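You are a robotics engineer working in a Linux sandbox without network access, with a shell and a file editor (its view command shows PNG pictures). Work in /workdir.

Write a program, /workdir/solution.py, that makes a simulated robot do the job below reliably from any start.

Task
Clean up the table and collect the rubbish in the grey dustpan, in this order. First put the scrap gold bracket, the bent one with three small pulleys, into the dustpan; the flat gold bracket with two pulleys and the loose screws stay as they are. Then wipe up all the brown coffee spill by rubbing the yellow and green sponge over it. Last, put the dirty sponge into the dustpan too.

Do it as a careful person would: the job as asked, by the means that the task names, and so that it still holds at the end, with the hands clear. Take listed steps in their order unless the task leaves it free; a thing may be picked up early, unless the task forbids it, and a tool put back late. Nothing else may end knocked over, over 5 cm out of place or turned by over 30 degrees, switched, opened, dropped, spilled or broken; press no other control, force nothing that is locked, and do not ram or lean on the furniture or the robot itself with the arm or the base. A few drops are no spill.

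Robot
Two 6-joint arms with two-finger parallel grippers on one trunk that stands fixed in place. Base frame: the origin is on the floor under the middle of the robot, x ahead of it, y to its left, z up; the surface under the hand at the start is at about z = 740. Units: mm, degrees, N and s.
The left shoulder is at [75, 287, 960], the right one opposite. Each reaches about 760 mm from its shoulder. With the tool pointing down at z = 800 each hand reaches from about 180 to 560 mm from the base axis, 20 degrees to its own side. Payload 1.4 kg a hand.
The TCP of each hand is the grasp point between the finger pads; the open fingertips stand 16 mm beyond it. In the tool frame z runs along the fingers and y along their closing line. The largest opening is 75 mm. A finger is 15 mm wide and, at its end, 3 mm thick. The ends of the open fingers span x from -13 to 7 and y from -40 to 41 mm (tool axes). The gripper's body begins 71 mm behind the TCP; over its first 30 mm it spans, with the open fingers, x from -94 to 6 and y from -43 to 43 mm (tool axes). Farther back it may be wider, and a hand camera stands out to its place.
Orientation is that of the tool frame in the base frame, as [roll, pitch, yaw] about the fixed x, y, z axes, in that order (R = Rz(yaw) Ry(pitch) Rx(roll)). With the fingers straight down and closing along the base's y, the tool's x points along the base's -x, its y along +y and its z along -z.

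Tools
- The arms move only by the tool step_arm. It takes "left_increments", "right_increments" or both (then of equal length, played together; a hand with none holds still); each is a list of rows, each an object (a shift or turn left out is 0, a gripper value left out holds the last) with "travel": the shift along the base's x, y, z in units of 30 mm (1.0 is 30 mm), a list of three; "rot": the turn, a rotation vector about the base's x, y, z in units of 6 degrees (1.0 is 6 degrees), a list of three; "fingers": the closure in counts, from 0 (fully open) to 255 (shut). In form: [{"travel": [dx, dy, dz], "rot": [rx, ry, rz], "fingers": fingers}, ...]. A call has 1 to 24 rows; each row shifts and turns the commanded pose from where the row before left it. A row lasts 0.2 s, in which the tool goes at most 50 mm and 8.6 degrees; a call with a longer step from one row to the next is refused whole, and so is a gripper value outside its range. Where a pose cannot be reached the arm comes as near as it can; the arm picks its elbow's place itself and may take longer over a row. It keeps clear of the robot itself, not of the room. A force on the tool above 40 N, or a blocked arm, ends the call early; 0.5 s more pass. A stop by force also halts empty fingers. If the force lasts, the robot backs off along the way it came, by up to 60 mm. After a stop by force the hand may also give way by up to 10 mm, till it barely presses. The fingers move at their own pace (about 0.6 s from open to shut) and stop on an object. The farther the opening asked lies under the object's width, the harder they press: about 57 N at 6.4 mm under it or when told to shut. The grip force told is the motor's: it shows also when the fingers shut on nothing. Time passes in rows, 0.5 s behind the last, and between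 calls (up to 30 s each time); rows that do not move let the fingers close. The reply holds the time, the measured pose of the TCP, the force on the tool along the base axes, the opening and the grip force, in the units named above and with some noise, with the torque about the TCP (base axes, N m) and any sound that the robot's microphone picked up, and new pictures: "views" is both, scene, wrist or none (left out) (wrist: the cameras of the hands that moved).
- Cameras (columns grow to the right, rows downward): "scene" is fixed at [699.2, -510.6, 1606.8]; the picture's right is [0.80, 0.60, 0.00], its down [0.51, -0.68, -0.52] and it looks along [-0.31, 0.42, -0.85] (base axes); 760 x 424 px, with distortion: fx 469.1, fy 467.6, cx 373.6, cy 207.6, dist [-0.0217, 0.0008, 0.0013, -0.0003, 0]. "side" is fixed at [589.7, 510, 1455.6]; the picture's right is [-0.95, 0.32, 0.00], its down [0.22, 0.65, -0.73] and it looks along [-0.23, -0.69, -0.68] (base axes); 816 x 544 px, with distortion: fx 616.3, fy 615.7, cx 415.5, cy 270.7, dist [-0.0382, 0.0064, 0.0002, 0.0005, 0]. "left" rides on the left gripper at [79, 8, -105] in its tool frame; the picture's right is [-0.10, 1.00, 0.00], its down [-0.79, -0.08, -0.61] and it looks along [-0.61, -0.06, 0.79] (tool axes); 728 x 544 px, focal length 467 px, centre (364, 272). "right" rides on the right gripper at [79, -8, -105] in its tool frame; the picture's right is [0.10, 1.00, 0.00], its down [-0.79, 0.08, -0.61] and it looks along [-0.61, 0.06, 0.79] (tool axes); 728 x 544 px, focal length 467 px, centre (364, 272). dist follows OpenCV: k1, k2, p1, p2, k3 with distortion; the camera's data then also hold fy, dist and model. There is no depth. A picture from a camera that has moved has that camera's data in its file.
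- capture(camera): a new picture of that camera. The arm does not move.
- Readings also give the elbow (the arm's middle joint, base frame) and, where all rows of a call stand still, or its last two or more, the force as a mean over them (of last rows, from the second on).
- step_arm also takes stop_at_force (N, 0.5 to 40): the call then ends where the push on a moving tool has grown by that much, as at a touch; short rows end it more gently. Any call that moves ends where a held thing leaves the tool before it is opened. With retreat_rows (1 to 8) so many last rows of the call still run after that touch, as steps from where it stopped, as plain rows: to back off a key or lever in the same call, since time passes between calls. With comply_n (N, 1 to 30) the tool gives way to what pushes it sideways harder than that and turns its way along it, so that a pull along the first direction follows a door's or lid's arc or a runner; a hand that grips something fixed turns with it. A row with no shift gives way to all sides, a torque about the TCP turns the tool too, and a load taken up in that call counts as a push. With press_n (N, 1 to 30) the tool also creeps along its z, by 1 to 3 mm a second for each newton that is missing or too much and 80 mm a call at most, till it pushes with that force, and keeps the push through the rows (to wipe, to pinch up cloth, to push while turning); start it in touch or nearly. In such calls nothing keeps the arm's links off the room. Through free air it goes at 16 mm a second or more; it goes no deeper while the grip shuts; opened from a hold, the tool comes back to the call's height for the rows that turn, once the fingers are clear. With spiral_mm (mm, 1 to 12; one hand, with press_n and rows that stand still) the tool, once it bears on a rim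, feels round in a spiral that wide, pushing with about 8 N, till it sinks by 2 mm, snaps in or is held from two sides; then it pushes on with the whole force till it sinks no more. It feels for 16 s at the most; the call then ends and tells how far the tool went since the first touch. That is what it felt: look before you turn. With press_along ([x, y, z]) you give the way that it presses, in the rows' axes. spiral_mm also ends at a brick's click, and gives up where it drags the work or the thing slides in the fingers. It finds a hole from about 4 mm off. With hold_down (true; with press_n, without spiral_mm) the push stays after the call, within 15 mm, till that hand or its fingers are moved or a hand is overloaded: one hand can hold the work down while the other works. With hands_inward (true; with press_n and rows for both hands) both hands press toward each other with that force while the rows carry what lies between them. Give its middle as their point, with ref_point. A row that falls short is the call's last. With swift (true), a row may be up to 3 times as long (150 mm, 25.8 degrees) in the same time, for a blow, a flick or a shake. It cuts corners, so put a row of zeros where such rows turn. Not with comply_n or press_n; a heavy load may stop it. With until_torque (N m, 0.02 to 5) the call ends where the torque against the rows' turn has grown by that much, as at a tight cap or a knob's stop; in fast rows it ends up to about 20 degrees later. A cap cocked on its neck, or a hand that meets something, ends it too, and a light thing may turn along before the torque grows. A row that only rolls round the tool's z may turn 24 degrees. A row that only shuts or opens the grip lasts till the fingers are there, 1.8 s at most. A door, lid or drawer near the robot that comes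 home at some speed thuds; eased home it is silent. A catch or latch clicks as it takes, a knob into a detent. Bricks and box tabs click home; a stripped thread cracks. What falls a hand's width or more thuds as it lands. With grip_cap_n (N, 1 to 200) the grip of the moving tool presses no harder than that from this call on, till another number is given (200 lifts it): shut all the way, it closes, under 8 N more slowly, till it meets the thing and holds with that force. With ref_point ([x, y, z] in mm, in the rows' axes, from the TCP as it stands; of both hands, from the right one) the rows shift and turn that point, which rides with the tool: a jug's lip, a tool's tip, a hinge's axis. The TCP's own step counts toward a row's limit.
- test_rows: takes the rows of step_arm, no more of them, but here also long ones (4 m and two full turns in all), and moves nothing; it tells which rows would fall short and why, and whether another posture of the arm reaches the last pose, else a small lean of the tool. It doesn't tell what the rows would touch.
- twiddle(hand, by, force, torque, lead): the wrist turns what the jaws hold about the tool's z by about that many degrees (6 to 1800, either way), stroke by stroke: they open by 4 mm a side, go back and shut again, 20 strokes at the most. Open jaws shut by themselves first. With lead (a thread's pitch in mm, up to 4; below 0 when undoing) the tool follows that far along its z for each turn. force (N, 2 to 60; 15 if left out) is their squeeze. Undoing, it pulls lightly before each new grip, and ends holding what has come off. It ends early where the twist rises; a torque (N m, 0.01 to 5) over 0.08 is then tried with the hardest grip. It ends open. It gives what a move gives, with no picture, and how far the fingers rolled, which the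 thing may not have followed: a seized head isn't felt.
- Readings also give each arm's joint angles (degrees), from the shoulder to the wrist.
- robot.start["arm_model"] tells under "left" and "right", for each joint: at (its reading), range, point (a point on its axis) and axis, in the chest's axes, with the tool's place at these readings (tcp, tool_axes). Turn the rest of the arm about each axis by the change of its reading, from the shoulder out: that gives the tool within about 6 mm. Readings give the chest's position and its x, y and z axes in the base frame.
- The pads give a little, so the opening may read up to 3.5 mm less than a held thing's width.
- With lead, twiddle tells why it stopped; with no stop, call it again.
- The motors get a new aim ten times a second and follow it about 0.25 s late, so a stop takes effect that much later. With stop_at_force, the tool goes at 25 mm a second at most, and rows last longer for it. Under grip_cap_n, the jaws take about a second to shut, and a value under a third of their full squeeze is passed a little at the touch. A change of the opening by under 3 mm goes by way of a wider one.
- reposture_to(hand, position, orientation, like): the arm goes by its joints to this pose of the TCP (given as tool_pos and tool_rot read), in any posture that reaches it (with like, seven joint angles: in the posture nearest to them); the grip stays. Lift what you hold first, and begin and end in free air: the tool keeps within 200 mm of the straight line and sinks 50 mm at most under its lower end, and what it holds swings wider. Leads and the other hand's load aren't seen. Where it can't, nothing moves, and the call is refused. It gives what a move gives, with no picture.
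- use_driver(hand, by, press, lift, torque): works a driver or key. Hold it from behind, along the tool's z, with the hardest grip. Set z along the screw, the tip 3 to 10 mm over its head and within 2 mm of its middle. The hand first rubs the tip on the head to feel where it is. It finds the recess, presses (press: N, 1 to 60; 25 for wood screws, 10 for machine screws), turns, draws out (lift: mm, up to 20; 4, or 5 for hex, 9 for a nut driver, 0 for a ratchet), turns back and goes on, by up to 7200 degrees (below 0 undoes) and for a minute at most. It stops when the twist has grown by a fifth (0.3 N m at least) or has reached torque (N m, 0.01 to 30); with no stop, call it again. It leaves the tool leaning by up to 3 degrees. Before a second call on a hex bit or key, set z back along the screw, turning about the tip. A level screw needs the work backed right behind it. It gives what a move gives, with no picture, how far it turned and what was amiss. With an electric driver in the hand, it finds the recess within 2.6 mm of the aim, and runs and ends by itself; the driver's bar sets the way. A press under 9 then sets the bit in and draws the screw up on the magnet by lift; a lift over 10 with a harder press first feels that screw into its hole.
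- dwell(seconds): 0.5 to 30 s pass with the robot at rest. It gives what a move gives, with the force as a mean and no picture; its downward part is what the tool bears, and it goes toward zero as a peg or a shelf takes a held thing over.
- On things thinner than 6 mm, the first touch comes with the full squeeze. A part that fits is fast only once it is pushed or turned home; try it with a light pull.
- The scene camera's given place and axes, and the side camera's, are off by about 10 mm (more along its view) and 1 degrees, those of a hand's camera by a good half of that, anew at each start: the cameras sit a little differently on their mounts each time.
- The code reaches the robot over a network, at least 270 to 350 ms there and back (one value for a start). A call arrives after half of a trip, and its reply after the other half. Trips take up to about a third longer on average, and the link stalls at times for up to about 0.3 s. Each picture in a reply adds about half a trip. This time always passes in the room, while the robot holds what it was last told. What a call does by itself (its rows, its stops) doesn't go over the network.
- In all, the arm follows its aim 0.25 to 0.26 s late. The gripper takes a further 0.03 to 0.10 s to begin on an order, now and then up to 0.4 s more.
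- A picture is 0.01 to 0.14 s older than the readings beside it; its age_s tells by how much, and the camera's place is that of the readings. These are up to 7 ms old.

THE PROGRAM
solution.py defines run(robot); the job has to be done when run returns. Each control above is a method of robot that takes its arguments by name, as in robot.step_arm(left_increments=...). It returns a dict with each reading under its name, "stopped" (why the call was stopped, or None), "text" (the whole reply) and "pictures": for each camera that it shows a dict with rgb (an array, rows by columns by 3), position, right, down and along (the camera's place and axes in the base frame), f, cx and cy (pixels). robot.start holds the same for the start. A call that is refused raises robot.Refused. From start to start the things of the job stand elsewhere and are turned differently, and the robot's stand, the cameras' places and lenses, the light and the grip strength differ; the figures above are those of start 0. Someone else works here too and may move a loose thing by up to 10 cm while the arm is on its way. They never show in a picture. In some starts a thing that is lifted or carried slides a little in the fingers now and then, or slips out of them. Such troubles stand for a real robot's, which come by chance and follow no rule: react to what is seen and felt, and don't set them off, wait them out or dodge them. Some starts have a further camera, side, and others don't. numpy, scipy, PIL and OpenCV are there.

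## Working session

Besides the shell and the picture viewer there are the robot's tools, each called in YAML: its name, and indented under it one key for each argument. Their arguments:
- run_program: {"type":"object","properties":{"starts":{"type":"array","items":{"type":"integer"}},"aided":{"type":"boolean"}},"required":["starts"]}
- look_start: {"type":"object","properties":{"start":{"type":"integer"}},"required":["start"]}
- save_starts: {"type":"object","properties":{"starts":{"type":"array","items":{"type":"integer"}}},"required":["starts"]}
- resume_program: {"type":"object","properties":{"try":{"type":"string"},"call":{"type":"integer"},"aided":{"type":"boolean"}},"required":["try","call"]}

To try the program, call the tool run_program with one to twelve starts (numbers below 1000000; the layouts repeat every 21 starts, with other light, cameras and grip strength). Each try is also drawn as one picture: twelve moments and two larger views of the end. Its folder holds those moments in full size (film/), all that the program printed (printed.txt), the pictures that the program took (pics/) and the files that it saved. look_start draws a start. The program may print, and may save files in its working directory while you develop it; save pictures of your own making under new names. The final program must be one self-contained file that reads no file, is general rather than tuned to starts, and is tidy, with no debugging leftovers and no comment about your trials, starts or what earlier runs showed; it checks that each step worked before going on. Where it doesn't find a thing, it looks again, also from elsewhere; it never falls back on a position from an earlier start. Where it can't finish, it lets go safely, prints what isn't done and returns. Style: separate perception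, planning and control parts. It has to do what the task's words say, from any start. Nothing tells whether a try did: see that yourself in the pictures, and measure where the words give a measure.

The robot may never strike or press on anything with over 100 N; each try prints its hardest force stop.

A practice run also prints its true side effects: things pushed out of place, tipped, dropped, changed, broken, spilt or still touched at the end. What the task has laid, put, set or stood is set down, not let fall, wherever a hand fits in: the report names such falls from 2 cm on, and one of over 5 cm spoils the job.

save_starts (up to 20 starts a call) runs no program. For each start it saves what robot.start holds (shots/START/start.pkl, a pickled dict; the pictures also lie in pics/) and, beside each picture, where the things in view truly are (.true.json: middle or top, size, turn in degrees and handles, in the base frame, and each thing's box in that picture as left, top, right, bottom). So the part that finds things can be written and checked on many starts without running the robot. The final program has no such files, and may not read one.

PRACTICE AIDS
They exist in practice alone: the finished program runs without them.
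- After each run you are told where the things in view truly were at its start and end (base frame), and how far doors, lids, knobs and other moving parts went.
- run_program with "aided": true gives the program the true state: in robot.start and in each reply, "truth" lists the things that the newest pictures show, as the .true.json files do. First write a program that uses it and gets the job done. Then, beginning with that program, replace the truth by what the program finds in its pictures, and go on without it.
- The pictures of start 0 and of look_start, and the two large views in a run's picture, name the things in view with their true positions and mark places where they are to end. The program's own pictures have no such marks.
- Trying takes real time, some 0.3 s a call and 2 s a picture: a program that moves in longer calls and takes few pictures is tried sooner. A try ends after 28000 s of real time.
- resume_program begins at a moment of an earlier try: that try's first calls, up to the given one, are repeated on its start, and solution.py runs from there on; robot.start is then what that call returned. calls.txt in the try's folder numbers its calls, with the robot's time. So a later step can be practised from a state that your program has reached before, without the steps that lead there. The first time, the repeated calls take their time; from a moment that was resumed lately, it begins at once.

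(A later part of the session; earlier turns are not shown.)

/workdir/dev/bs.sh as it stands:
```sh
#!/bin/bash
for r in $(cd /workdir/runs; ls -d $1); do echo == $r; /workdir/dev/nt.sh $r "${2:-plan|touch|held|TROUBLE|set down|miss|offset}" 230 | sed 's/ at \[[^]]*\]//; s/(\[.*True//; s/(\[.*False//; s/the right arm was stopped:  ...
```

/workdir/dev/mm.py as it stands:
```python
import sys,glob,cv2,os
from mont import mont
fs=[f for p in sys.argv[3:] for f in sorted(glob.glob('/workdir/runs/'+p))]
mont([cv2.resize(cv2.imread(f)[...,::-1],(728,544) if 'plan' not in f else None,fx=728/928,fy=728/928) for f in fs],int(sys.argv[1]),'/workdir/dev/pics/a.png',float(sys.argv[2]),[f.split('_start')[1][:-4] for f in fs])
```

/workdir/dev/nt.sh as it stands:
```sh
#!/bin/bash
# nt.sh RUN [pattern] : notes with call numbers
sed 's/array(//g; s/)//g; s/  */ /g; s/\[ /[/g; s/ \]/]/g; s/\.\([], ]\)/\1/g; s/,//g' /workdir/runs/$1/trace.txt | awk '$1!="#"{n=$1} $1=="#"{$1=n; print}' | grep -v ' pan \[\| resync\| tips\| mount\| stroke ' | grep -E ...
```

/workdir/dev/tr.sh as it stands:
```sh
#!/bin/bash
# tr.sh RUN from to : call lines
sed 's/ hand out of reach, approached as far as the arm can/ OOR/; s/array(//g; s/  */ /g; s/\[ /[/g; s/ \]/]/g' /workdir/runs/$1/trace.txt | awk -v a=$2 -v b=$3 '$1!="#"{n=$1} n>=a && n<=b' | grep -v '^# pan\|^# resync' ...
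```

run_program:
  starts: [63,64,65,66,67,68,59]

```text
start 63: the program ran to its end; ended at 316 s after 189 calls; force stops 0; side effects: none; picture: runs/025_start63/film.png
truly, at the start (base frame, mm): three pulley bracket middle [679.0, -134.0, 753.0], turned -74.0 degrees; dustpan middle [445.0, -232.0, 772.0], turned -90.0 degrees; sponge middle [451.0, 140.0, 756.0]; dial cord pulley middle [620.0, 122.0, 749.0], turned to -0.0 degrees (shut 0.0, open 360.0); 13 mm flat washer middle [623.0, 29.0, 740.0], turned -39.0 degrees; snapped dial cord middle [647.0, -46.0, 751.0]; two pulley bracket middle [630.0, 110.0, 746.0], turned -90.0 degrees; dial cord pulley middle [670.0, -134.0, 756.0], turned to -0.0 degrees (shut 0.0, open 360.0); dial pointer carriage middle [638.0, 79.0, 747.0], turned -86.0 degrees
truly, at the end (base frame, mm): three pulley bracket middle [498.0, -277.0, 757.0], turned -32.0 degrees; dustpan middle [445.0, -233.0, 772.0], turned -90.0 degrees; sponge middle [421.0, -271.0, 760.0]; dial cord pulley middle [491.0, -283.0, 760.0], turned to 0.8 degrees (shut 0.0, open 360.0); dial cord pulley middle [481.0, -265.0, 748.0], turned to -9.0 degrees (shut 0.0, open 360.0); dial cord pulley middle [494.0, -273.0, 751.0], turned to 1.1 degrees (shut 0.0, open 360.0); cross screwdriver middle [605.0, 360.0, 755.0], turned -82.0 degrees; parts scale tare button middle [414.0, 645.0, 759.0], slid to -0.0 (shut 0.0, open 2.0); sorting tray middle [628.0, -335.0, 750.0], turned -90.0 degrees
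truly, parts that move: dial cord pulley turns from 0 (shut) to 360 (open) degrees: -0 at the start, -0 to -0 on the way, -0 at the end; dial cord pulley turns from 0 (shut) to 360 (open) degrees: -0 at the start, -0 to -0 on the way, -0 at the end; dial cord pulley turns from 0 (shut) to 360 (open) degrees: -0 at the start, -0 to 0.8 on the way, 0.8 at the end; dial cord pulley turns from 0 (shut) to 360 (open) degrees: -0 at the start, -0 to -0 on the way, -0 at the end; dial cord pulley turns from 0 (shut) to 360 (open) degrees: 0 at the start, 0 to 0 on the way, 0 at the end; dial cord pulley turns from 0 (shut) to 360 (open) degrees: -0 at the start, -0 to -0 on the way, -0 at the end; parts scale tare button slides from 0 (shut) to 2 (open) mm: -0 at the start, -0 to -0 on the way, -0 at the end; dial cord pulley turns from 0 (shut) to 360 (open) degrees: 0.5 at the start, 0.5 to 0.5 on the way, 0.5 at the end
Done: the bracket and the sponge lie in the dustpan and the coffee is wiped up.

start 64: the program ran to its end; ended at 324 s after 186 calls; force stops 0; side effects: none; picture: runs/025_start64/film.png
truly, at the start (base frame, mm): three pulley bracket middle [673.0, -182.0, 753.0], turned 127.0 degrees; dustpan middle [424.0, -361.0, 772.0], turned 92.0 degrees; sponge middle [360.0, 229.0, 756.0]; snapped dial cord middle [647.0, -46.0, 751.0]; split washer middle [629.0, -16.0, 740.0], turned -28.0 degrees
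truly, at the end (base frame, mm): three pulley bracket middle [493.0, -321.0, 757.0], turned 78.0 degrees; dustpan middle [424.0, -361.0, 772.0], turned 92.0 degrees; sponge middle [393.0, -314.0, 760.0]; dial cord pulley middle [500.0, -326.0, 760.0], turned to -0.3 degrees (shut 0.0, open 360.0); dial cord pulley middle [487.0, -342.0, 748.0], turned to 0.3 degrees (shut 0.0, open 360.0); cross screwdriver middle [605.0, 360.0, 755.0], turned -82.0 degrees; parts scale tare button middle [414.0, 645.0, 759.0], slid to -0.0 (shut 0.0, open 2.0); sorting tray middle [628.0, -335.0, 750.0], turned -90.0 degrees
truly, parts that move: dial cord pulley turns from 0 (shut) to 360 (open) degrees: -0 at the start, -0 to -0 on the way, -0 at the end; dial cord pulley turns from 0 (shut) to 360 (open) degrees: -0 at the start, -0 to -0 on the way, -0 at the end; dial cord pulley turns from 0 (shut) to 360 (open) degrees: -0 at the start, -0 to -0 on the way, -0 at the end; parts scale tare button slides from 0 (shut) to 2 (open) mm: -0 at the start, -0 to -0 on the way, -0 at the end; dial cord pulley turns from 0 (shut) to 360 (open) degrees: -0 at the start, -0 to -0 on the way, -0 at the end; dial cord pulley turns from 0 (shut) to 360 (open) degrees: 0 at the start, 0 to 0 on the way, 0 at the end; dial cord pulley turns from 0 (shut) to 360 (open) degrees: -0 at the start, -0 to -0 on the way, -0 at the end; dial cord pulley turns from 0 (shut) to 360 (open) degrees: -0.3 at the start, -0.3 to -0.3 on the way, -0.3 at the end
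Done: the bracket and the sponge lie in the dustpan and the coffee is wiped up.

start 65: the program ran to its end; ended at 307 s after 182 calls; force stops 0; side effects: none; picture: runs/025_start65/film.png
truly, at the start (base frame, mm): three pulley bracket middle [571.0, -28.0, 753.0], turned -148.0 degrees; dustpan middle [421.0, -310.0, 772.0], turned -91.0 degrees; sponge middle [461.0, 239.0, 756.0]; dial cord pulley middle [569.0, -19.0, 756.0], turned to -0.0 degrees (shut 0.0, open 360.0); dial cord pulley middle [620.0, 122.0, 749.0], turned to -0.0 degrees (shut 0.0, open 360.0); dial cord pulley middle [590.0, -18.0, 744.0], turned to 0.0 degrees (shut 0.0, open 360.0); two pulley bracket middle [630.0, 110.0, 746.0], turned -90.0 degrees; 13 mm flat washer middle [623.0, 29.0, 740.0], turned -39.0 degrees; dial pointer carriage middle [638.0, 79.0, 747.0], turned -86.0 degrees; dial cord pulley middle [650.0, 101.0, 749.0], turned to -0.0 degrees (shut 0.0, open 360.0); snapped dial cord middle [647.0, -46.0, 751.0]; 12.8 mm crowned washer middle [661.0, 48.0, 740.0], turned -73.0 degrees
truly, at the end (base frame, mm): three pulley bracket middle [472.0, -351.0, 757.0], turned -170.0 degrees; dustpan middle [421.0, -310.0, 772.0], turned -91.0 degrees; sponge middle [377.0, -349.0, 760.0]; dial cord pulley middle [474.0, -343.0, 760.0], turned to 26.4 degrees (shut 0.0, open 360.0); dial cord pulley middle [478.0, -352.0, 751.0], turned to 0.1 degrees (shut 0.0, open 360.0); dial cord pulley middle [494.0, -350.0, 748.0], turned to 0.1 degrees (shut 0.0, open 360.0); cross screwdriver middle [605.0, 360.0, 755.0], turned -82.0 degrees; sorting tray middle [628.0, -335.0, 750.0], turned -90.0 degrees; dial cord pulley middle [620.0,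 122.0, 749.0], turned to -0.0 degrees (shut 0.0, open 360.0)
truly, parts that move: dial cord pulley turns from 0 (shut) to 360 (open) degrees: -0 at the start, -0 to -0 on the way, -0 at the end; dial cord pulley turns from 0 (shut) to 360 (open) degrees: -0 at the start, -0 to -0 on the way, -0 at the end; dial cord pulley turns from 0 (shut) to 360 (open) degrees: 0 at the start, 0 to 0 on the way, 0 at the end; dial cord pulley turns from 0 (shut) to 360 (open) degrees: -0 at the start, -0 to -0 on the way, -0 at the end; dial cord pulley turns from 0 (shut) to 360 (open) degrees: -0 at the start, -0 to -0 on the way, -0 at the end; dial cord pulley turns from 0 (shut) to 360 (open) degrees: -1.5 at the start, -1.5 to -1.5 on the way, -1.5 at the end; dial cord pulley turns from 0 (shut) to 360 (open) degrees: -0 at the start, -0 to -0 on the way, -0 at the end; dial cord pulley turns from 0 (shut) to 360 (open) degrees: 0.1 at the start, 0.1 to 0.1 on the way, 0.1 at the end
Done: the bracket and the sponge lie in the dustpan and the coffee is wiped up.

start 66: the program ran to its end; ended at 555 s after 340 calls; force stops 0; side effects: dust sponge was dropped, not set down; sponge was let fall 8 cm into its place; picture: runs/025_start66/film.png
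truly, at the start (base frame, mm): three pulley bracket middle [626.0, -179.0, 753.0], turned -153.0 degrees; dustpan middle [395.0, -282.0, 772.0], turned -90.0 degrees; sponge middle [328.0, 75.0, 756.0]; snapped dial cord middle [597.0, -96.0, 751.0]; dial cord pulley middle [625.0, -170.0, 756.0], turned to -0.0 degrees (shut 0.0, open 360.0); sorting tray middle [578.0, -385.0, 750.0], turned -90.0 degrees; dial cord pulley middle [632.0, -178.0, 747.0], turned to -0.0 degrees (shut 0.0, open 360.0); dial cord pulley middle [570.0, 72.0, 749.0], turned to -0.0 degrees (shut 0.0, open 360.0); 13 mm flat washer middle [573.0, -21.0, 740.0], turned -39.0 degrees; two pulley bracket middle [580.0, 60.0, 746.0], turned -90.0 degrees; dial cord spring middle [614.0, -77.0, 742.0], turned -19.0 degrees; dial cord pulley middle [646.0, -171.0, 744.0], turned to 0.0 degrees (shut 0.0, open 360.0); dial pointer carriage middle [588.0, 29.0, 747.0], turned -86.0 degrees; 12.8 mm crowned washer middle [614.0, -54.0, 740.0], turned -56.0 degrees; dial cord pulley middle [599.0, 51.0, 749.0], turned to -0.0 degrees (shut 0.0, open 360.0); snapped dial cord middle [650.0, -98.0, 748.0]
truly, at the end (base frame, mm): three pulley bracket middle [459.0, -330.0, 757.0], turned 136.0 degrees; dustpan middle [395.0, -282.0, 772.0], turned -90.0 degrees; sponge middle [412.0, -277.0, 760.0]; dial cord pulley middle [467.0, -326.0, 760.0], turned to -0.3 degrees (shut 0.0, open 360.0); dial cord pulley middle [473.0, -346.0, 748.0], turned to 0.3 degrees (shut 0.0, open 360.0); cross screwdriver middle [555.0, 310.0, 755.0], turned -82.0 degrees; sorting tray middle [578.0, -385.0, 750.0], turned -90.0 degrees; pliers middle [622.0, 353.0, 748.0], turned 105.0 degrees; receiver power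 button middle [652.0, 405.0, 790.0], slid to -0.0 (shut 0.0, open 2.0); parts scale middle [450.0, 650.0, 749.0], turned -90.0 degrees; receiver band knob middle [688.0, 296.0, 790.0], turned to 0.0 degrees (shut 0.0, open 120.0); 6 mm pan head screw middle [596.0, -109.0, 742.0], turned -158.0 degrees; snapped dial cord middle [597.0, -96.0, 751.0]; 5 mm pan head screw middle [586.0, -87.0, 742.0], turned -81.0 degrees
truly, parts that move: dial cord pulley turns from 0 (shut) to 360 (open) degrees: -0 at the start, -0.1 to -0 on the way, -0.1 at the end; dial cord pulley turns from 0 (shut) to 360 (open) degrees: -0 at the start, -0 to -0 on the way, -0 at the end; dial cord pulley turns from 0 (shut) to 360 (open) degrees: -0 at the start, -0 to -0 on the way, -0 at the end; dial cord pulley turns from 0 (shut) to 360 (open) degrees: 0 at the start, 0 to 0 on the way, 0 at the end; dial cord pulley turns from 0 (shut) to 360 (open) degrees: -0 at the start, -0 to -0 on the way, -0 at the end; dial cord pulley turns from 0 (shut) to 360 (open) degrees: -0 at the start, -0 to -0 on the way, -0 at the end; receiver power button slides from 0 (shut) to 2 (open) mm: -0 at the start, -0 to -0 on the way, -0 at the end; receiver band knob turns from 0 (shut) to 120 (open) degrees: 0 at the start, 0 to 0 on the way, 0 at the end
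TROUBLE some coffee is left on the table
TROUBLE some coffee is left on the table
TROUBLE some coffee is left on the table
TROUBLE some coffee is left on the table
TROUBLE some coffee is left on the table
TROUBLE some coffee is left on the table
Not done: wipe up the coffee; put the sponge into the dustpan (some coffee is left on the table).
FINAL STAINS 89

start 67: the program did not end by itself; ended at 92 s after 53 calls; force stops 0; side effects: the physics blew up; dust sponge was laid on the spill, not wiped over it; picture: runs/025_start67/film.png
truly, at the start (base frame, mm): three pulley bracket middle [671.0, -167.0, 753.0], turned 95.0 degrees; dustpan middle [425.0, -386.0, 772.0], turned 91.0 degrees; sponge middle [406.0, 97.0, 756.0]; dial cord pulley middle [620.0, 72.0, 749.0], turned to -0.0 degrees (shut 0.0, open 360.0); two pulley bracket middle [630.0, 60.0, 746.0], turned -90.0 degrees; dial pointer carriage middle [638.0, 29.0, 747.0], turned -86.0 degrees; snapped dial cord middle [647.0, -96.0, 751.0]; dial cord pulley middle [649.0, 51.0, 749.0], turned to -0.0 degrees (shut 0.0, open 360.0)
truly, parts that move: dial cord pulley turns from 0 (shut) to 360 (open) degrees: -0 at the start, -0 to -0 on the way, -0 at the end; dial cord pulley turns from 0 (shut) to 360 (open) degrees: -0 at the start, -0 to -0 on the way, -0 at the end; dial cord pulley turns from 0 (shut) to 360 (open) degrees: -0 at the start, -0 to -0 on the way, -0 at the end; dial cord pulley turns from 0 (shut) to 360 (open) degrees: 0 at the start, 0 to 0 on the way, 0 at the end; dial cord pulley turns from 0 (shut) to 360 (open) degrees: -0 at the start, -0 to -0 on the way, -0 at the end; parts scale tare button slides from 0 (shut) to 2 (open) mm: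 -0 at the start, -0 to -0 on the way, -0 at the end; dial cord pulley turns from 0 (shut) to 360 (open) degrees: -0 at the start, -0 to -0 on the way, -0 at the end; dial cord pulley turns from 0 (shut) to 360 (open) degrees: 293.4 at the start, 293.4 to 293.4 on the way, 293.4 at the end

start 68: the program ran to its end; ended at 261 s after 151 calls; force stops 0; side effects: none; picture: runs/025_start68/film.png
truly, at the start (base frame, mm): three pulley bracket middle [639.0, -215.0, 753.0], turned 104.0 degrees; dustpan middle [395.0, -282.0, 772.0], turned -90.0 degrees; sponge middle [344.0, 88.0, 756.0]; dial cord pulley middle [570.0, 72.0, 749.0], turned to -0.0 degrees (shut 0.0, open 360.0); two pulley bracket middle [580.0, 60.0, 746.0], turned -90.0 degrees; sorting tray middle [578.0, -385.0, 750.0], turned -90.0 degrees; dial pointer carriage middle [588.0, 29.0, 747.0], turned -86.0 degrees; 13 mm flat washer middle [573.0, -21.0, 740.0], turned -39.0 degrees; dial cord pulley middle [599.0, 51.0, 749.0], turned to -0.0 degrees (shut 0.0, open 360.0); snapped dial cord middle [597.0, -96.0, 751.0]; dial cord pulley middle [648.0, -216.0, 756.0], turned to -0.0 degrees (shut 0.0, open 360.0); dial cord pulley middle [643.0, -236.0, 744.0], turned to 0.0 degrees (shut 0.0, open 360.0); 12.8 mm crowned washer middle [611.0, -2.0, 740.0], turned -73.0 degrees; 6 mm hex nut middle [614.0, 8.0, 741.0], turned -62.0 degrees; 12.8 mm crowned washer middle [614.0, -54.0, 740.0], turned -56.0 degrees; cross screwdriver middle [555.0, 310.0, 755.0], turned -82.0 degrees
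truly, at the end (base frame, mm): three pulley bracket middle [326.0, -330.0, 757.0], turned -63.0 degrees; dustpan middle [395.0, -282.0, 772.0], turned -90.0 degrees; sponge middle [421.0, -326.0, 760.0]; dial cord pulley middle [317.0, -331.0, 760.0], turned to -0.7 degrees (shut 0.0, open 360.0); dial cord pulley middle [325.0, -324.0, 751.0], turned to 0.1 degrees (shut 0.0, open 360.0); dial cord pulley middle [318.0, -310.0, 748.0], turned to 0.7 degrees (shut 0.0, open 360.0); cross screwdriver middle [555.0, 310.0, 755.0], turned -82.0 degrees; sorting tray middle [578.0, -385.0, 750.0], turned -90.0 degrees; dial cord pulley middle [570.0, 72.0, 749.0], turned to -0.0 degrees (shut 0.0, open 360.0); 6 mm pan head screw middle [596.0, -109.0, 742.0], turned -158.0 degrees; snapped dial cord middle [597.0, -96.0, 751.0]
truly, parts that move: dial cord pulley turns from 0 (shut) to 360 (open) degrees: -0 at the start, -0 to -0 on the way, -0 at the end; dial cord pulley turns from 0 (shut) to 360 (open) degrees: -0 at the start, -0 to -0 on the way, -0 at the end; dial cord pulley turns from 0 (shut) to 360 (open) degrees: -0 at the start, -0 to -0 on the way, -0 at the end; dial cord pulley turns from 0 (shut) to 360 (open) degrees: 0 at the start, 0 to 0 on the way, 0 at the end; dial cord pulley turns from 0 (shut) to 360 (open) degrees: -0 at the start, -0.7 to -0 on the way, -0.7 at the end; dial cord pulley turns from 0 (shut) to 360 (open) degrees: -0 at the start, -0 to -0 on the way, -0 at the end; dial cord pulley turns from 0 (shut) to 360 (open) degrees: -0.7 at the start, -0.7 to -0.7 on the way, -0.7 at the end; dial cord pulley turns from 0 (shut) to 360 (open) degrees: -0.3 at the start, -0.3 to -0.3 on the way, -0.3 at the end
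Done: the bracket and the sponge lie in the dustpan and the coffee is wiped up.

start 59: the program ran to its end; ended at 322 s after 189 calls; force stops 0; side effects: none; picture: runs/025_start59/film.png
truly, at the start (base frame, mm): three pulley bracket middle [621.0, -182.0, 753.0], turned 11.0 degrees; dustpan middle [445.0, -232.0, 772.0], turned -90.0 degrees; sponge middle [380.0, 150.0, 756.0]; dial cord pulley middle [599.0, -185.0, 744.0], turned to 0.0 degrees (shut 0.0, open 360.0); dial cord pulley middle [620.0, -191.0, 756.0], turned to -0.0 degrees (shut 0.0, open 360.0); dial cord pulley middle [615.0, -182.0, 747.0], turned to -0.0 degrees (shut 0.0, open 360.0); dial cord pulley middle [620.0, 122.0, 749.0], turned to -0.0 degrees (shut 0.0, open 360.0); snapped dial cord middle [647.0, -46.0, 751.0]; split washer middle [629.0, -16.0, 740.0], turned -28.0 degrees; two pulley bracket middle [630.0, 110.0, 746.0], turned -90.0 degrees; sorting tray middle [628.0, -335.0, 750.0], turned -90.0 degrees
truly, at the end (base frame, mm): three pulley bracket middle [501.0, -270.0, 757.0], turned 80.0 degrees; dustpan middle [445.0, -232.0, 772.0], turned -90.0 degrees; sponge middle [402.0, -270.0, 760.0]; dial cord pulley middle [495.0, -291.0, 748.0], turned to -1.2 degrees (shut 0.0, open 360.0); dial cord pulley middle [508.0, -275.0, 760.0], turned to 85.8 degrees (shut 0.0, open 360.0); cross screwdriver middle [605.0, 360.0, 755.0], turned -82.0 degrees; sorting tray middle [628.0, -335.0, 750.0], turned -90.0 degrees; parts scale tare button middle [414.0, 645.0, 759.0], slid to -0.0 (shut 0.0, open 2.0); dial cord pulley middle [620.0, 122.0, 749.0], turned to -0.0 degrees (shut 0.0, open 360.0)
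truly, parts that move: dial cord pulley turns from 0 (shut) to 360 (open) degrees: 0 at the start, 0 to 0 on the way, 0 at the end; dial cord pulley turns from 0 (shut) to 360 (open) degrees: -0 at the start, -0 to -0 on the way, -0 at the end; dial cord pulley turns from 0 (shut) to 360 (open) degrees: -0 at the start, -0 to -0 on the way, -0 at the end; dial cord pulley turns from 0 (shut) to 360 (open) degrees: -0 at the start, -0 to -0 on the way, -0 at the end; dial cord pulley turns from 0 (shut) to 360 (open) degrees: -0 at the start, -0 to -0 on the way, -0 at the end; dial cord pulley turns from 0 (shut) to 360 (open) degrees: -0 at the start, -1.2 to -0 on the way, -0 at the end; parts scale tare button slides from 0 (shut) to 2 (open) mm: -0 at the start, -0 to -0 on the way, -0 at the end; dial cord pulley turns from 0 (shut) to 360 (open) degrees: 14.9 at the start, 14.9 to 14.9 on the way, 14.9 at the end
Done: the bracket and the sponge lie in the dustpan and the coffee is wiped up.
```

```bash
cd /workdir/dev; ./bs.sh '025*' 'offset|touch|TROUBLE|set down|miss|DOUBT|stains|wipe|blind' | sed 's/ entry[^|]*//g'
```

```text
== 025_start59
31 offset [-3.5 -0.6 7.3] 1.76|39 touch -0.24 7.31|40 offset [-2.1 0.1 0.6] 0.28|40 miss [2.4 -3 0]|56 set down -1.37|70 offset [4.2 1.6 0] -0.54|79 touch 0.21 0.0|80 offset [0.6 -1.7 0] 0.01|80 miss [-1.4 0.9 0]|85 wipe 8.87|96 rub touch -1.56|121 stains 0 1.0|134 set down -5.73|146 offset [3.8 -1.5 0] 0.33|156 touch -1.91 7.64|157 offset [-1.8 1.5 0] -0.03|157 miss [2.7 -0.3 0]|181 set down -12.91|189 final stains 0 1.0|
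== 025_start63
32 offset [8.4 3.5 -5.9] -2.31|41 touch 3.49 -5.9|42 offset [-5.8 3.5 -0.7] 0.37|42 miss [-1.7 -4.6 0]|58 set down -0.56|74 offset [3.3 2.1 0] 0.3|83 touch -0.71 0.0|84 offset [0.7 -0.3 0] -0.1|84 miss [3.5 -4 0]|90 wipe 9.16|101 rub touch -3.76|126 stains 0 1.0|139 set down -6.77|150 offset [-1.5 5.5 0] -0.19|159 touch 1.39 -3.11|160 offset [-2.5 0.2 0] 0.02|160 miss [-0.9 -0.5 0]|181 set down -8.36|189 final stains 0 1.0|
== 025_start64
32 offset [7.4 -2.8 -3.9] 1.26|40 touch 3.39 -3.85|41 offset [-3.8 -1.7 0.5] -1.16|41 miss [2.6 -0.3 0]|56 set down 1.08|72 offset [4.6 1.9 0] 0.32|82 touch -4.22 0.0|83 offset [0.5 -3.1 0] -0.3|83 miss [-2.3 1.3 0]|88 wipe 15.4|99 rub touch -2.22|124 stains 0 1.0|136 set down -2.93|148 offset [-0.1 -0.6 0] -0.37|157 touch 1.11 0.08|158 offset [-2 1.1 0] 0.59|158 miss [-2.4 -1.1 0]|178 set down -8.36|186 final stains 0 1.0|
== 025_start65
31 offset [3.4 -3.9 -4.1] 0.71|39 touch 3.51 -4.1|40 offset [-4.8 -0.8 -1] -1.73|40 miss [2.5 0.9 0]|55 set down 0.77|71 offset [2.9 1.2 0] -0.68|80 touch -2.01 0.0|81 offset [1.6 0.6 0] 0.02|81 miss [3.9 -1.8 0]|86 wipe 15.67|96 rub touch 0.75|121 stains 0 1.0|132 set down 1.19|143 offset [-1.3 4.7 0] -0.62|152 touch 0.5 -1.58|153 offset [-1.4 0.3 0] -0.14|153 miss [-0.8 -0.4 0]|174 set down -6.43|182 final stains 0 1.0|
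== 025_start66
31 offset [-0.7 1.3 -3.7] -1.73|39 touch 4.95 -3.74|40 offset [-6.4 1.7 -0.5] 3.54|40 miss [-1.2 -0.8 0]|55 set down 1.72|73 offset [3.9 3.5 0] -0.17|82 touch 3.5 0.75|83 offset [-2.4 -1.6 0] 0.51|83 miss [-3.4 3 0]|89 wipe 34.54|100 rub touch -5.74|127 stains 262 1.0|127 TROUBLE some coffee is left on the table|127 wipe 133.62|141 rub touch -7.7|166 stains 122 1.0|166 TROUBLE some coffee is left on the table|166 wipe 144.81|181 rub touch -7.96|206 stains 122 1.0|206 TROUBLE some coffee is left on the table|206 wipe 160.44|219 rub touch -5.87|244 stains 114 1.0|244 TROUBLE some coffee is left on the table|244 wipe 139.63|258 rub touch -10.64|283 stains 115 1.0|283 TROUBLE some coffee is left on the table|283 wipe 139.53|296 rub touch -7.53|321 stains 119 1.0|321 TROUBLE some coffee is left on the table|324 final stains 89 1.0|336 set down -13.6|
== 025_start67
32 offset [-6.1 4.5 -6.7] -0.12|40 touch 3.83 -6.66|41 offset [-0.2 -2.1 -1.3] -0.09|41 miss [6.7 0.6 0]|44 offset [0.3 1.5 -2.4] 0.28|52 touch 3.62 -6.5|53 offset [-0.2 -1.8 -1] 0.11|53 miss [0.2 3.1 0]|
== 025_start68
31 offset [1 -3.3 -3.6] 1.2|39 touch 4.23 -3.61|40 offset [-1.5 -3.1 0.4] -1.82|40 miss [-2.3 -0.9 0]|56 set down 1.68|76 offset [1.9 -1.9 0] 0.2|85 touch 2.18 0.99|86 offset [-0.2 -0.1 0] 0.06|86 miss [2.2 -0.9 0]|92 wipe 10.18|103 rub touch -5.44|128 stains 0 1.0|143 set down -9.94|151 final stains 0 1.0|
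```

```bash
cd /workdir/dev; ./nt.sh 025_start66 'tilt|pan|plan|wipe|examine' 220 | head -14; ./tr.sh 025_start66 324 340 120; ./tr.sh 025_start67 27 60 150 | grep -v '^3[0-9]\|^4[0-9]'; ls ../runs/025_start66 ../runs/025_start67 | tr '\n' ' '; tail -3 ../runs/025_start67/calls.txt
```

```text
[506.2 tilt [-3.8 -1.2 1.3] shift [4 21.1 0] [2.2 0.4 -0 -1.7 -1.8 0.2 -0.4 1]
[484.5 tilt [-1.9 0.9 2.4] shift [1.6 14.2 0] [-0 1.6 0.9 -0 0.8 -2.4 -1.6 0.8]
22 pan ([399.6 -276.4 740] 271 0 True
27 bracket examine ([634.2 -167.3 753.5] 189 [56 28.9 27] True
27 plan right bracket open 40.0 cost 25.02 at [604.9 -181.9 757.5] posture [10.9 24 -0.6 -1.4] zxy [9.3 0 -24] thing yaw 189.34 slack 32.67
44 plan right bracket open 40.0 cost 0.83 at [451.7 -295.8 759.4] posture [2.7 3.1 -24.3 -82.6] zxy [-80.6 0.1 -24.5] thing yaw 101.14 slack 100.1
62 bracket examine ([456.2 -325.5 753.5] 110 [55.6 30 27] True
66 sponge examine ([327.9 86.5 756] 81 True
70 sponge examine ([324.9 84.1 756] 82 True
70 plan right sponge open 75.0 cost 31.13 at [324.3 79.7 763.6] posture [55.8 5.4 2.6 25.9] zxy [81.8 0 -6] thing yaw 81.84 slack 39.64
89 wipe 34.54 entry [413.2 -3.8 769.5] [413.3 -15.8 434.1 -4.1 413.3 -15.8 438.6 -15.3 413.3 -15.8 443.1 -15.5] [35.2 -0.9 -5.4 -103.6]
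122 plan right sponge open 75.0 cost 130.17 at [412.4 -263.6 769.5] posture [4.8 5.1 1.9 16.8] zxy [21.7 0.4 -5.4] thing yaw 22.17 slack 153.6
127 wipe 133.62 entry [434.8 -22.8 769.5] [435.1 -53.1 434.6 -3.4 435.1 -51.7 434.6 -2.1 435.1 -50.3 434.6 -0.7] [33.4 5 -2.1 -26.7]
161 plan right sponge open 75.0 cost 130.17 at [412.4 -263.6 769.5] posture [4.8 5.1 1.9 16.8] zxy [21.7 0.4 -5.4] thing yaw 22.17 slack 153.6
324 r t 530.0 n 1 p [394.5 -38.7 888.2] e [-0.5 -1.8 3.6] [0.5 -0.6 0.1] f [-4.5 -4.3 -0.1] w 74.4 0.0 sl 43 
# final stains 89 1.0
325 r t 532.6 n 8 p [327.9 75.7 830.] e [3.3 0.8 9.9] [0.5 -1. -0.6] f [-0.4 -1.3 1.6] w 74.4 0.1 sl 43 
326 r t 533.8 n 2 p [325.1 73.3 812.9] e [2.8 -1. 7.8] [0.4 -0.9 -0.6] f [3. 5. 1.] w 74.4 0.0 sl 43 
327 r t 535.0 n 2 p [325.6 74.1 800.7] e [3.6 -1.2 8.9] [0.4 -0.9 -0.5] f [-3.5 -4.6 2.] w 74.4 0.0 sl 42 
328 r t 536.2 n 2 p [324.5 75.6 791.2] e [3.2 -0.2 8.6] [0.4 -0.9 -0.4] f [1.3 -0.4 2.3] w 74.4 0.1 sl 42 
329 r t 537.1 n 1 p [323.6 73.9 784.5] e [2.2 -1.3 7.9] [0.3 -0.9 -0.4] f [2.3 2.6 1.1] w 74.4 0.1 sl 42 
330 r t 538.1 n 1 p [324.1 73.5 778.1] e [1.9 -2.4 7.5] [0.2 -0.7 -0.5] f [-1. -1.3 2.9] w 74.4 0.0 sl 42 
331 r t 539.1 n 1 p [324.7 74.2 771.2] e [2.5 -1.7 6.6] [0.2 -0.7 -0.5] f [-1.6 -1.4 1.1] w 74.4 0.2 sl 42 
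332 r t 540.1 n 1 p [324.5 75.5 766.2] e [2.3 -0.4 7.6] [0.5 -0.9 -0.4] f [0.8 -0.2 2.8] w 74.4 0.0 sl 42 
333 r t 541.1 n 1 p [324.3 75.6 760.3] e [2.1 -0.3 7.7] [0.4 -0.9 -0.3] f [1.8 2.5 1.1] w 74.4 0.1 sl 42 
334 r t 542.1 n 1 p [325. 75. 759.9] e [2.8 -0.9 13.3] [0.4 -0.9 -0.4] f [0. -2. 4.2] w 74.4 0.1 sl 42 
335 r t 543.1 n 1 p [325.2 74.9 759.5] e [3. -1. 18.9] [0.4 -0.9 -0.5] f [-3.3 -3.8 6.7] w 74.3 0.0 sl 42 
336 r t 544.1 n 1 p [324.6 75.4 760.2] e [2.4 -0.5 11.4] [0.4 -0.9 -0.4] f [-1. -2.5 3.] w 74.4 0.2 sl 42 
# set down -13.6
337 r t 545.3 n 2 p [322.4 71.8 761.5] e [0.2 -4.1 -1.7] [-0.4 -0.4 -0.4] f [1.2 1.2 -1.6] w 74.4 0.0 sl 42 
338 r t 546.2 n 1 p [320.8 70.1 761.9] e [-1.4 -5.8 -5.3] [-0.8 -0.1 -0.3] f [0.1 -0.7 -1.8] w 74.4 0.0 sl 42 
339 r t 547.8 n 4 p [320.9 69.9 762.2] e [-1.3 -6. -5.] [-0.9 -0. -0.3] f [-1.1 -0.8 -1.2] w 74.4 0.0 sl 42 
340 r t 549.6 n 5 p [319.8 64.7 821.9] e [-2. -6. -8.3] [-1.1 0.1 -0.5] f [-2.9 -4.3 -1.7] w 74.4 0.0 sl 43 
27 r t 53.7 n 1 p [605.2 -154.7 856.2] e [-1.9 -3.4 3.1] [0.6 -0.1 -0.4] f [-6.6 -3.1 -0.7] w 74.9 0.1 sl 35 
# check bracket examine ([690.8, -168.9, 753.5]), 78, [59.5, 34.1, 27.]), True)
# plan right bracket open 56.0 cost 41.11 at [685.7 -172.8 764.2] posture [5.9 37.3 31.3 56.3] zxy [66.3 -16. -45.] thing yaw 78.3 slack 31.09
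# check bracket servo ([684.9, -164. , 746.7]), 78, [59.5, 34.1, 27.]), True)
# offset [-6.1 4.5 -6.7] -0.12
# touch 3.83 -6.66
# check bracket servo ([684.9, -165.4, 752.]), 78, [59.5, 34.1, 27.]), True)
# offset [-0.2 -2.1 -1.3] -0.09
# miss [6.7 0.6 0.]
# check bracket servo ([684.8, -165. , 751.]), 78, [59.5, 34.1, 27.]), True)
# offset [0.3 1.5 -2.4] 0.28
50 r t 86.5 n 2 p [663.6 -175.7 764.7] e [0.9 -4.8 8.8] [0.2 -0.6 -0.] f [-6.2 -2.4 2.5] w 55.8 0.0 sl 56 
51 r t 87.5 n 1 p [669.2 -173.9 764.3] e [3.8 -6.3 14.5] [0.3 -1. -0.3] f [-10.3 -2.3 5.] w 55.8 0.1 sl 53 
52 r t 88.6 n 1 p [669.4 -174. 765.2] e [4. -6.4 8.6] [0.3 -1.1 -0.3] f [-3.4 -1.9 1.] w 55.8 0.0 sl 53 
# touch 3.62 -6.5
53 r t 89.8 n 1 p [669.4 -174. 765.1] e [4. -6.4 8.5] [0.3 -1.1 -0.3] f [-2.9 -1.9 2.4] w 55.8 0.0 sl 53 
# check bracket servo ([684.9, -165.9, 752.3]), 78, [59.5, 34.1, 27.]), True)
# offset [-0.2 -1.8 -1.] 0.11
# miss [0.2 3.1 0.]
54 r t 92.5 n 12 p [670.7 -169.9 764.1] e [5.3 -2.3 16.2] [0.2 -1.4 -0.1] f [1.7 -0.4 -0.8] w 23.7 0.1 sl 52 stopped in row 1: the simulation cannot g
../runs/025_start66: calls.txt d001_bracket_examine.jpg d002_plan.jpg d003_bracket_servo.jpg d004_bracket_servo.jpg d005_bracket_held.jpg d006_plan.jpg d007_bracket_held.jpg d008_bracket_examine.jpg d009_sponge_examine.jpg d010_sponge_examine.jpg d011_plan.jpg d012_sponge_servo.jpg d013_sponge_servo.jpg d014_sponge_held.jpg d015_sponge_held.jpg d016_plan.jpg d017_sponge_held.jpg d018_stains.jpg d019_sponge_held.jpg d020_plan.jpg d021_sponge_held.jpg d022_stains.jpg d023_sponge_held.jpg d024_plan.jpg d025_sponge_held.jpg d026_stains.jpg d027_sponge_held.jpg d028_plan.jpg d029_sponge_held.jpg d030_stains.jpg d031_sponge_held.jpg d032_plan.jpg d033_sponge_held.jpg d034_stains.jpg d035_sponge_held.jpg d036_plan.jpg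 d037_sponge_held.jpg d038_stains.jpg d039_final.jpg film film.png log.pkl pics printed.txt solution.py trace.txt  ../runs/025_start67: calls.txt d001_bracket_examine.jpg d002_plan.jpg d003_bracket_servo.jpg d004_bracket_servo.jpg d005_bracket_servo.jpg d006_bracket_servo.jpg film film.png pics printed.txt solution.py trace.txt 51 88.6 s step_arm
52 89.8 s step_arm
53 92.5 s step_arm
```

```bash
cd /workdir/dev; python mm.py 4 0.5 '025_start66/d010*' '025_start66/d011*' '025_start66/d016*' '025_start66/d018*' '025_start67/d001*' '025_start67/d004*' '025_start67/d006*' '025_start67/film/11*'
```

```text
(no output)
```

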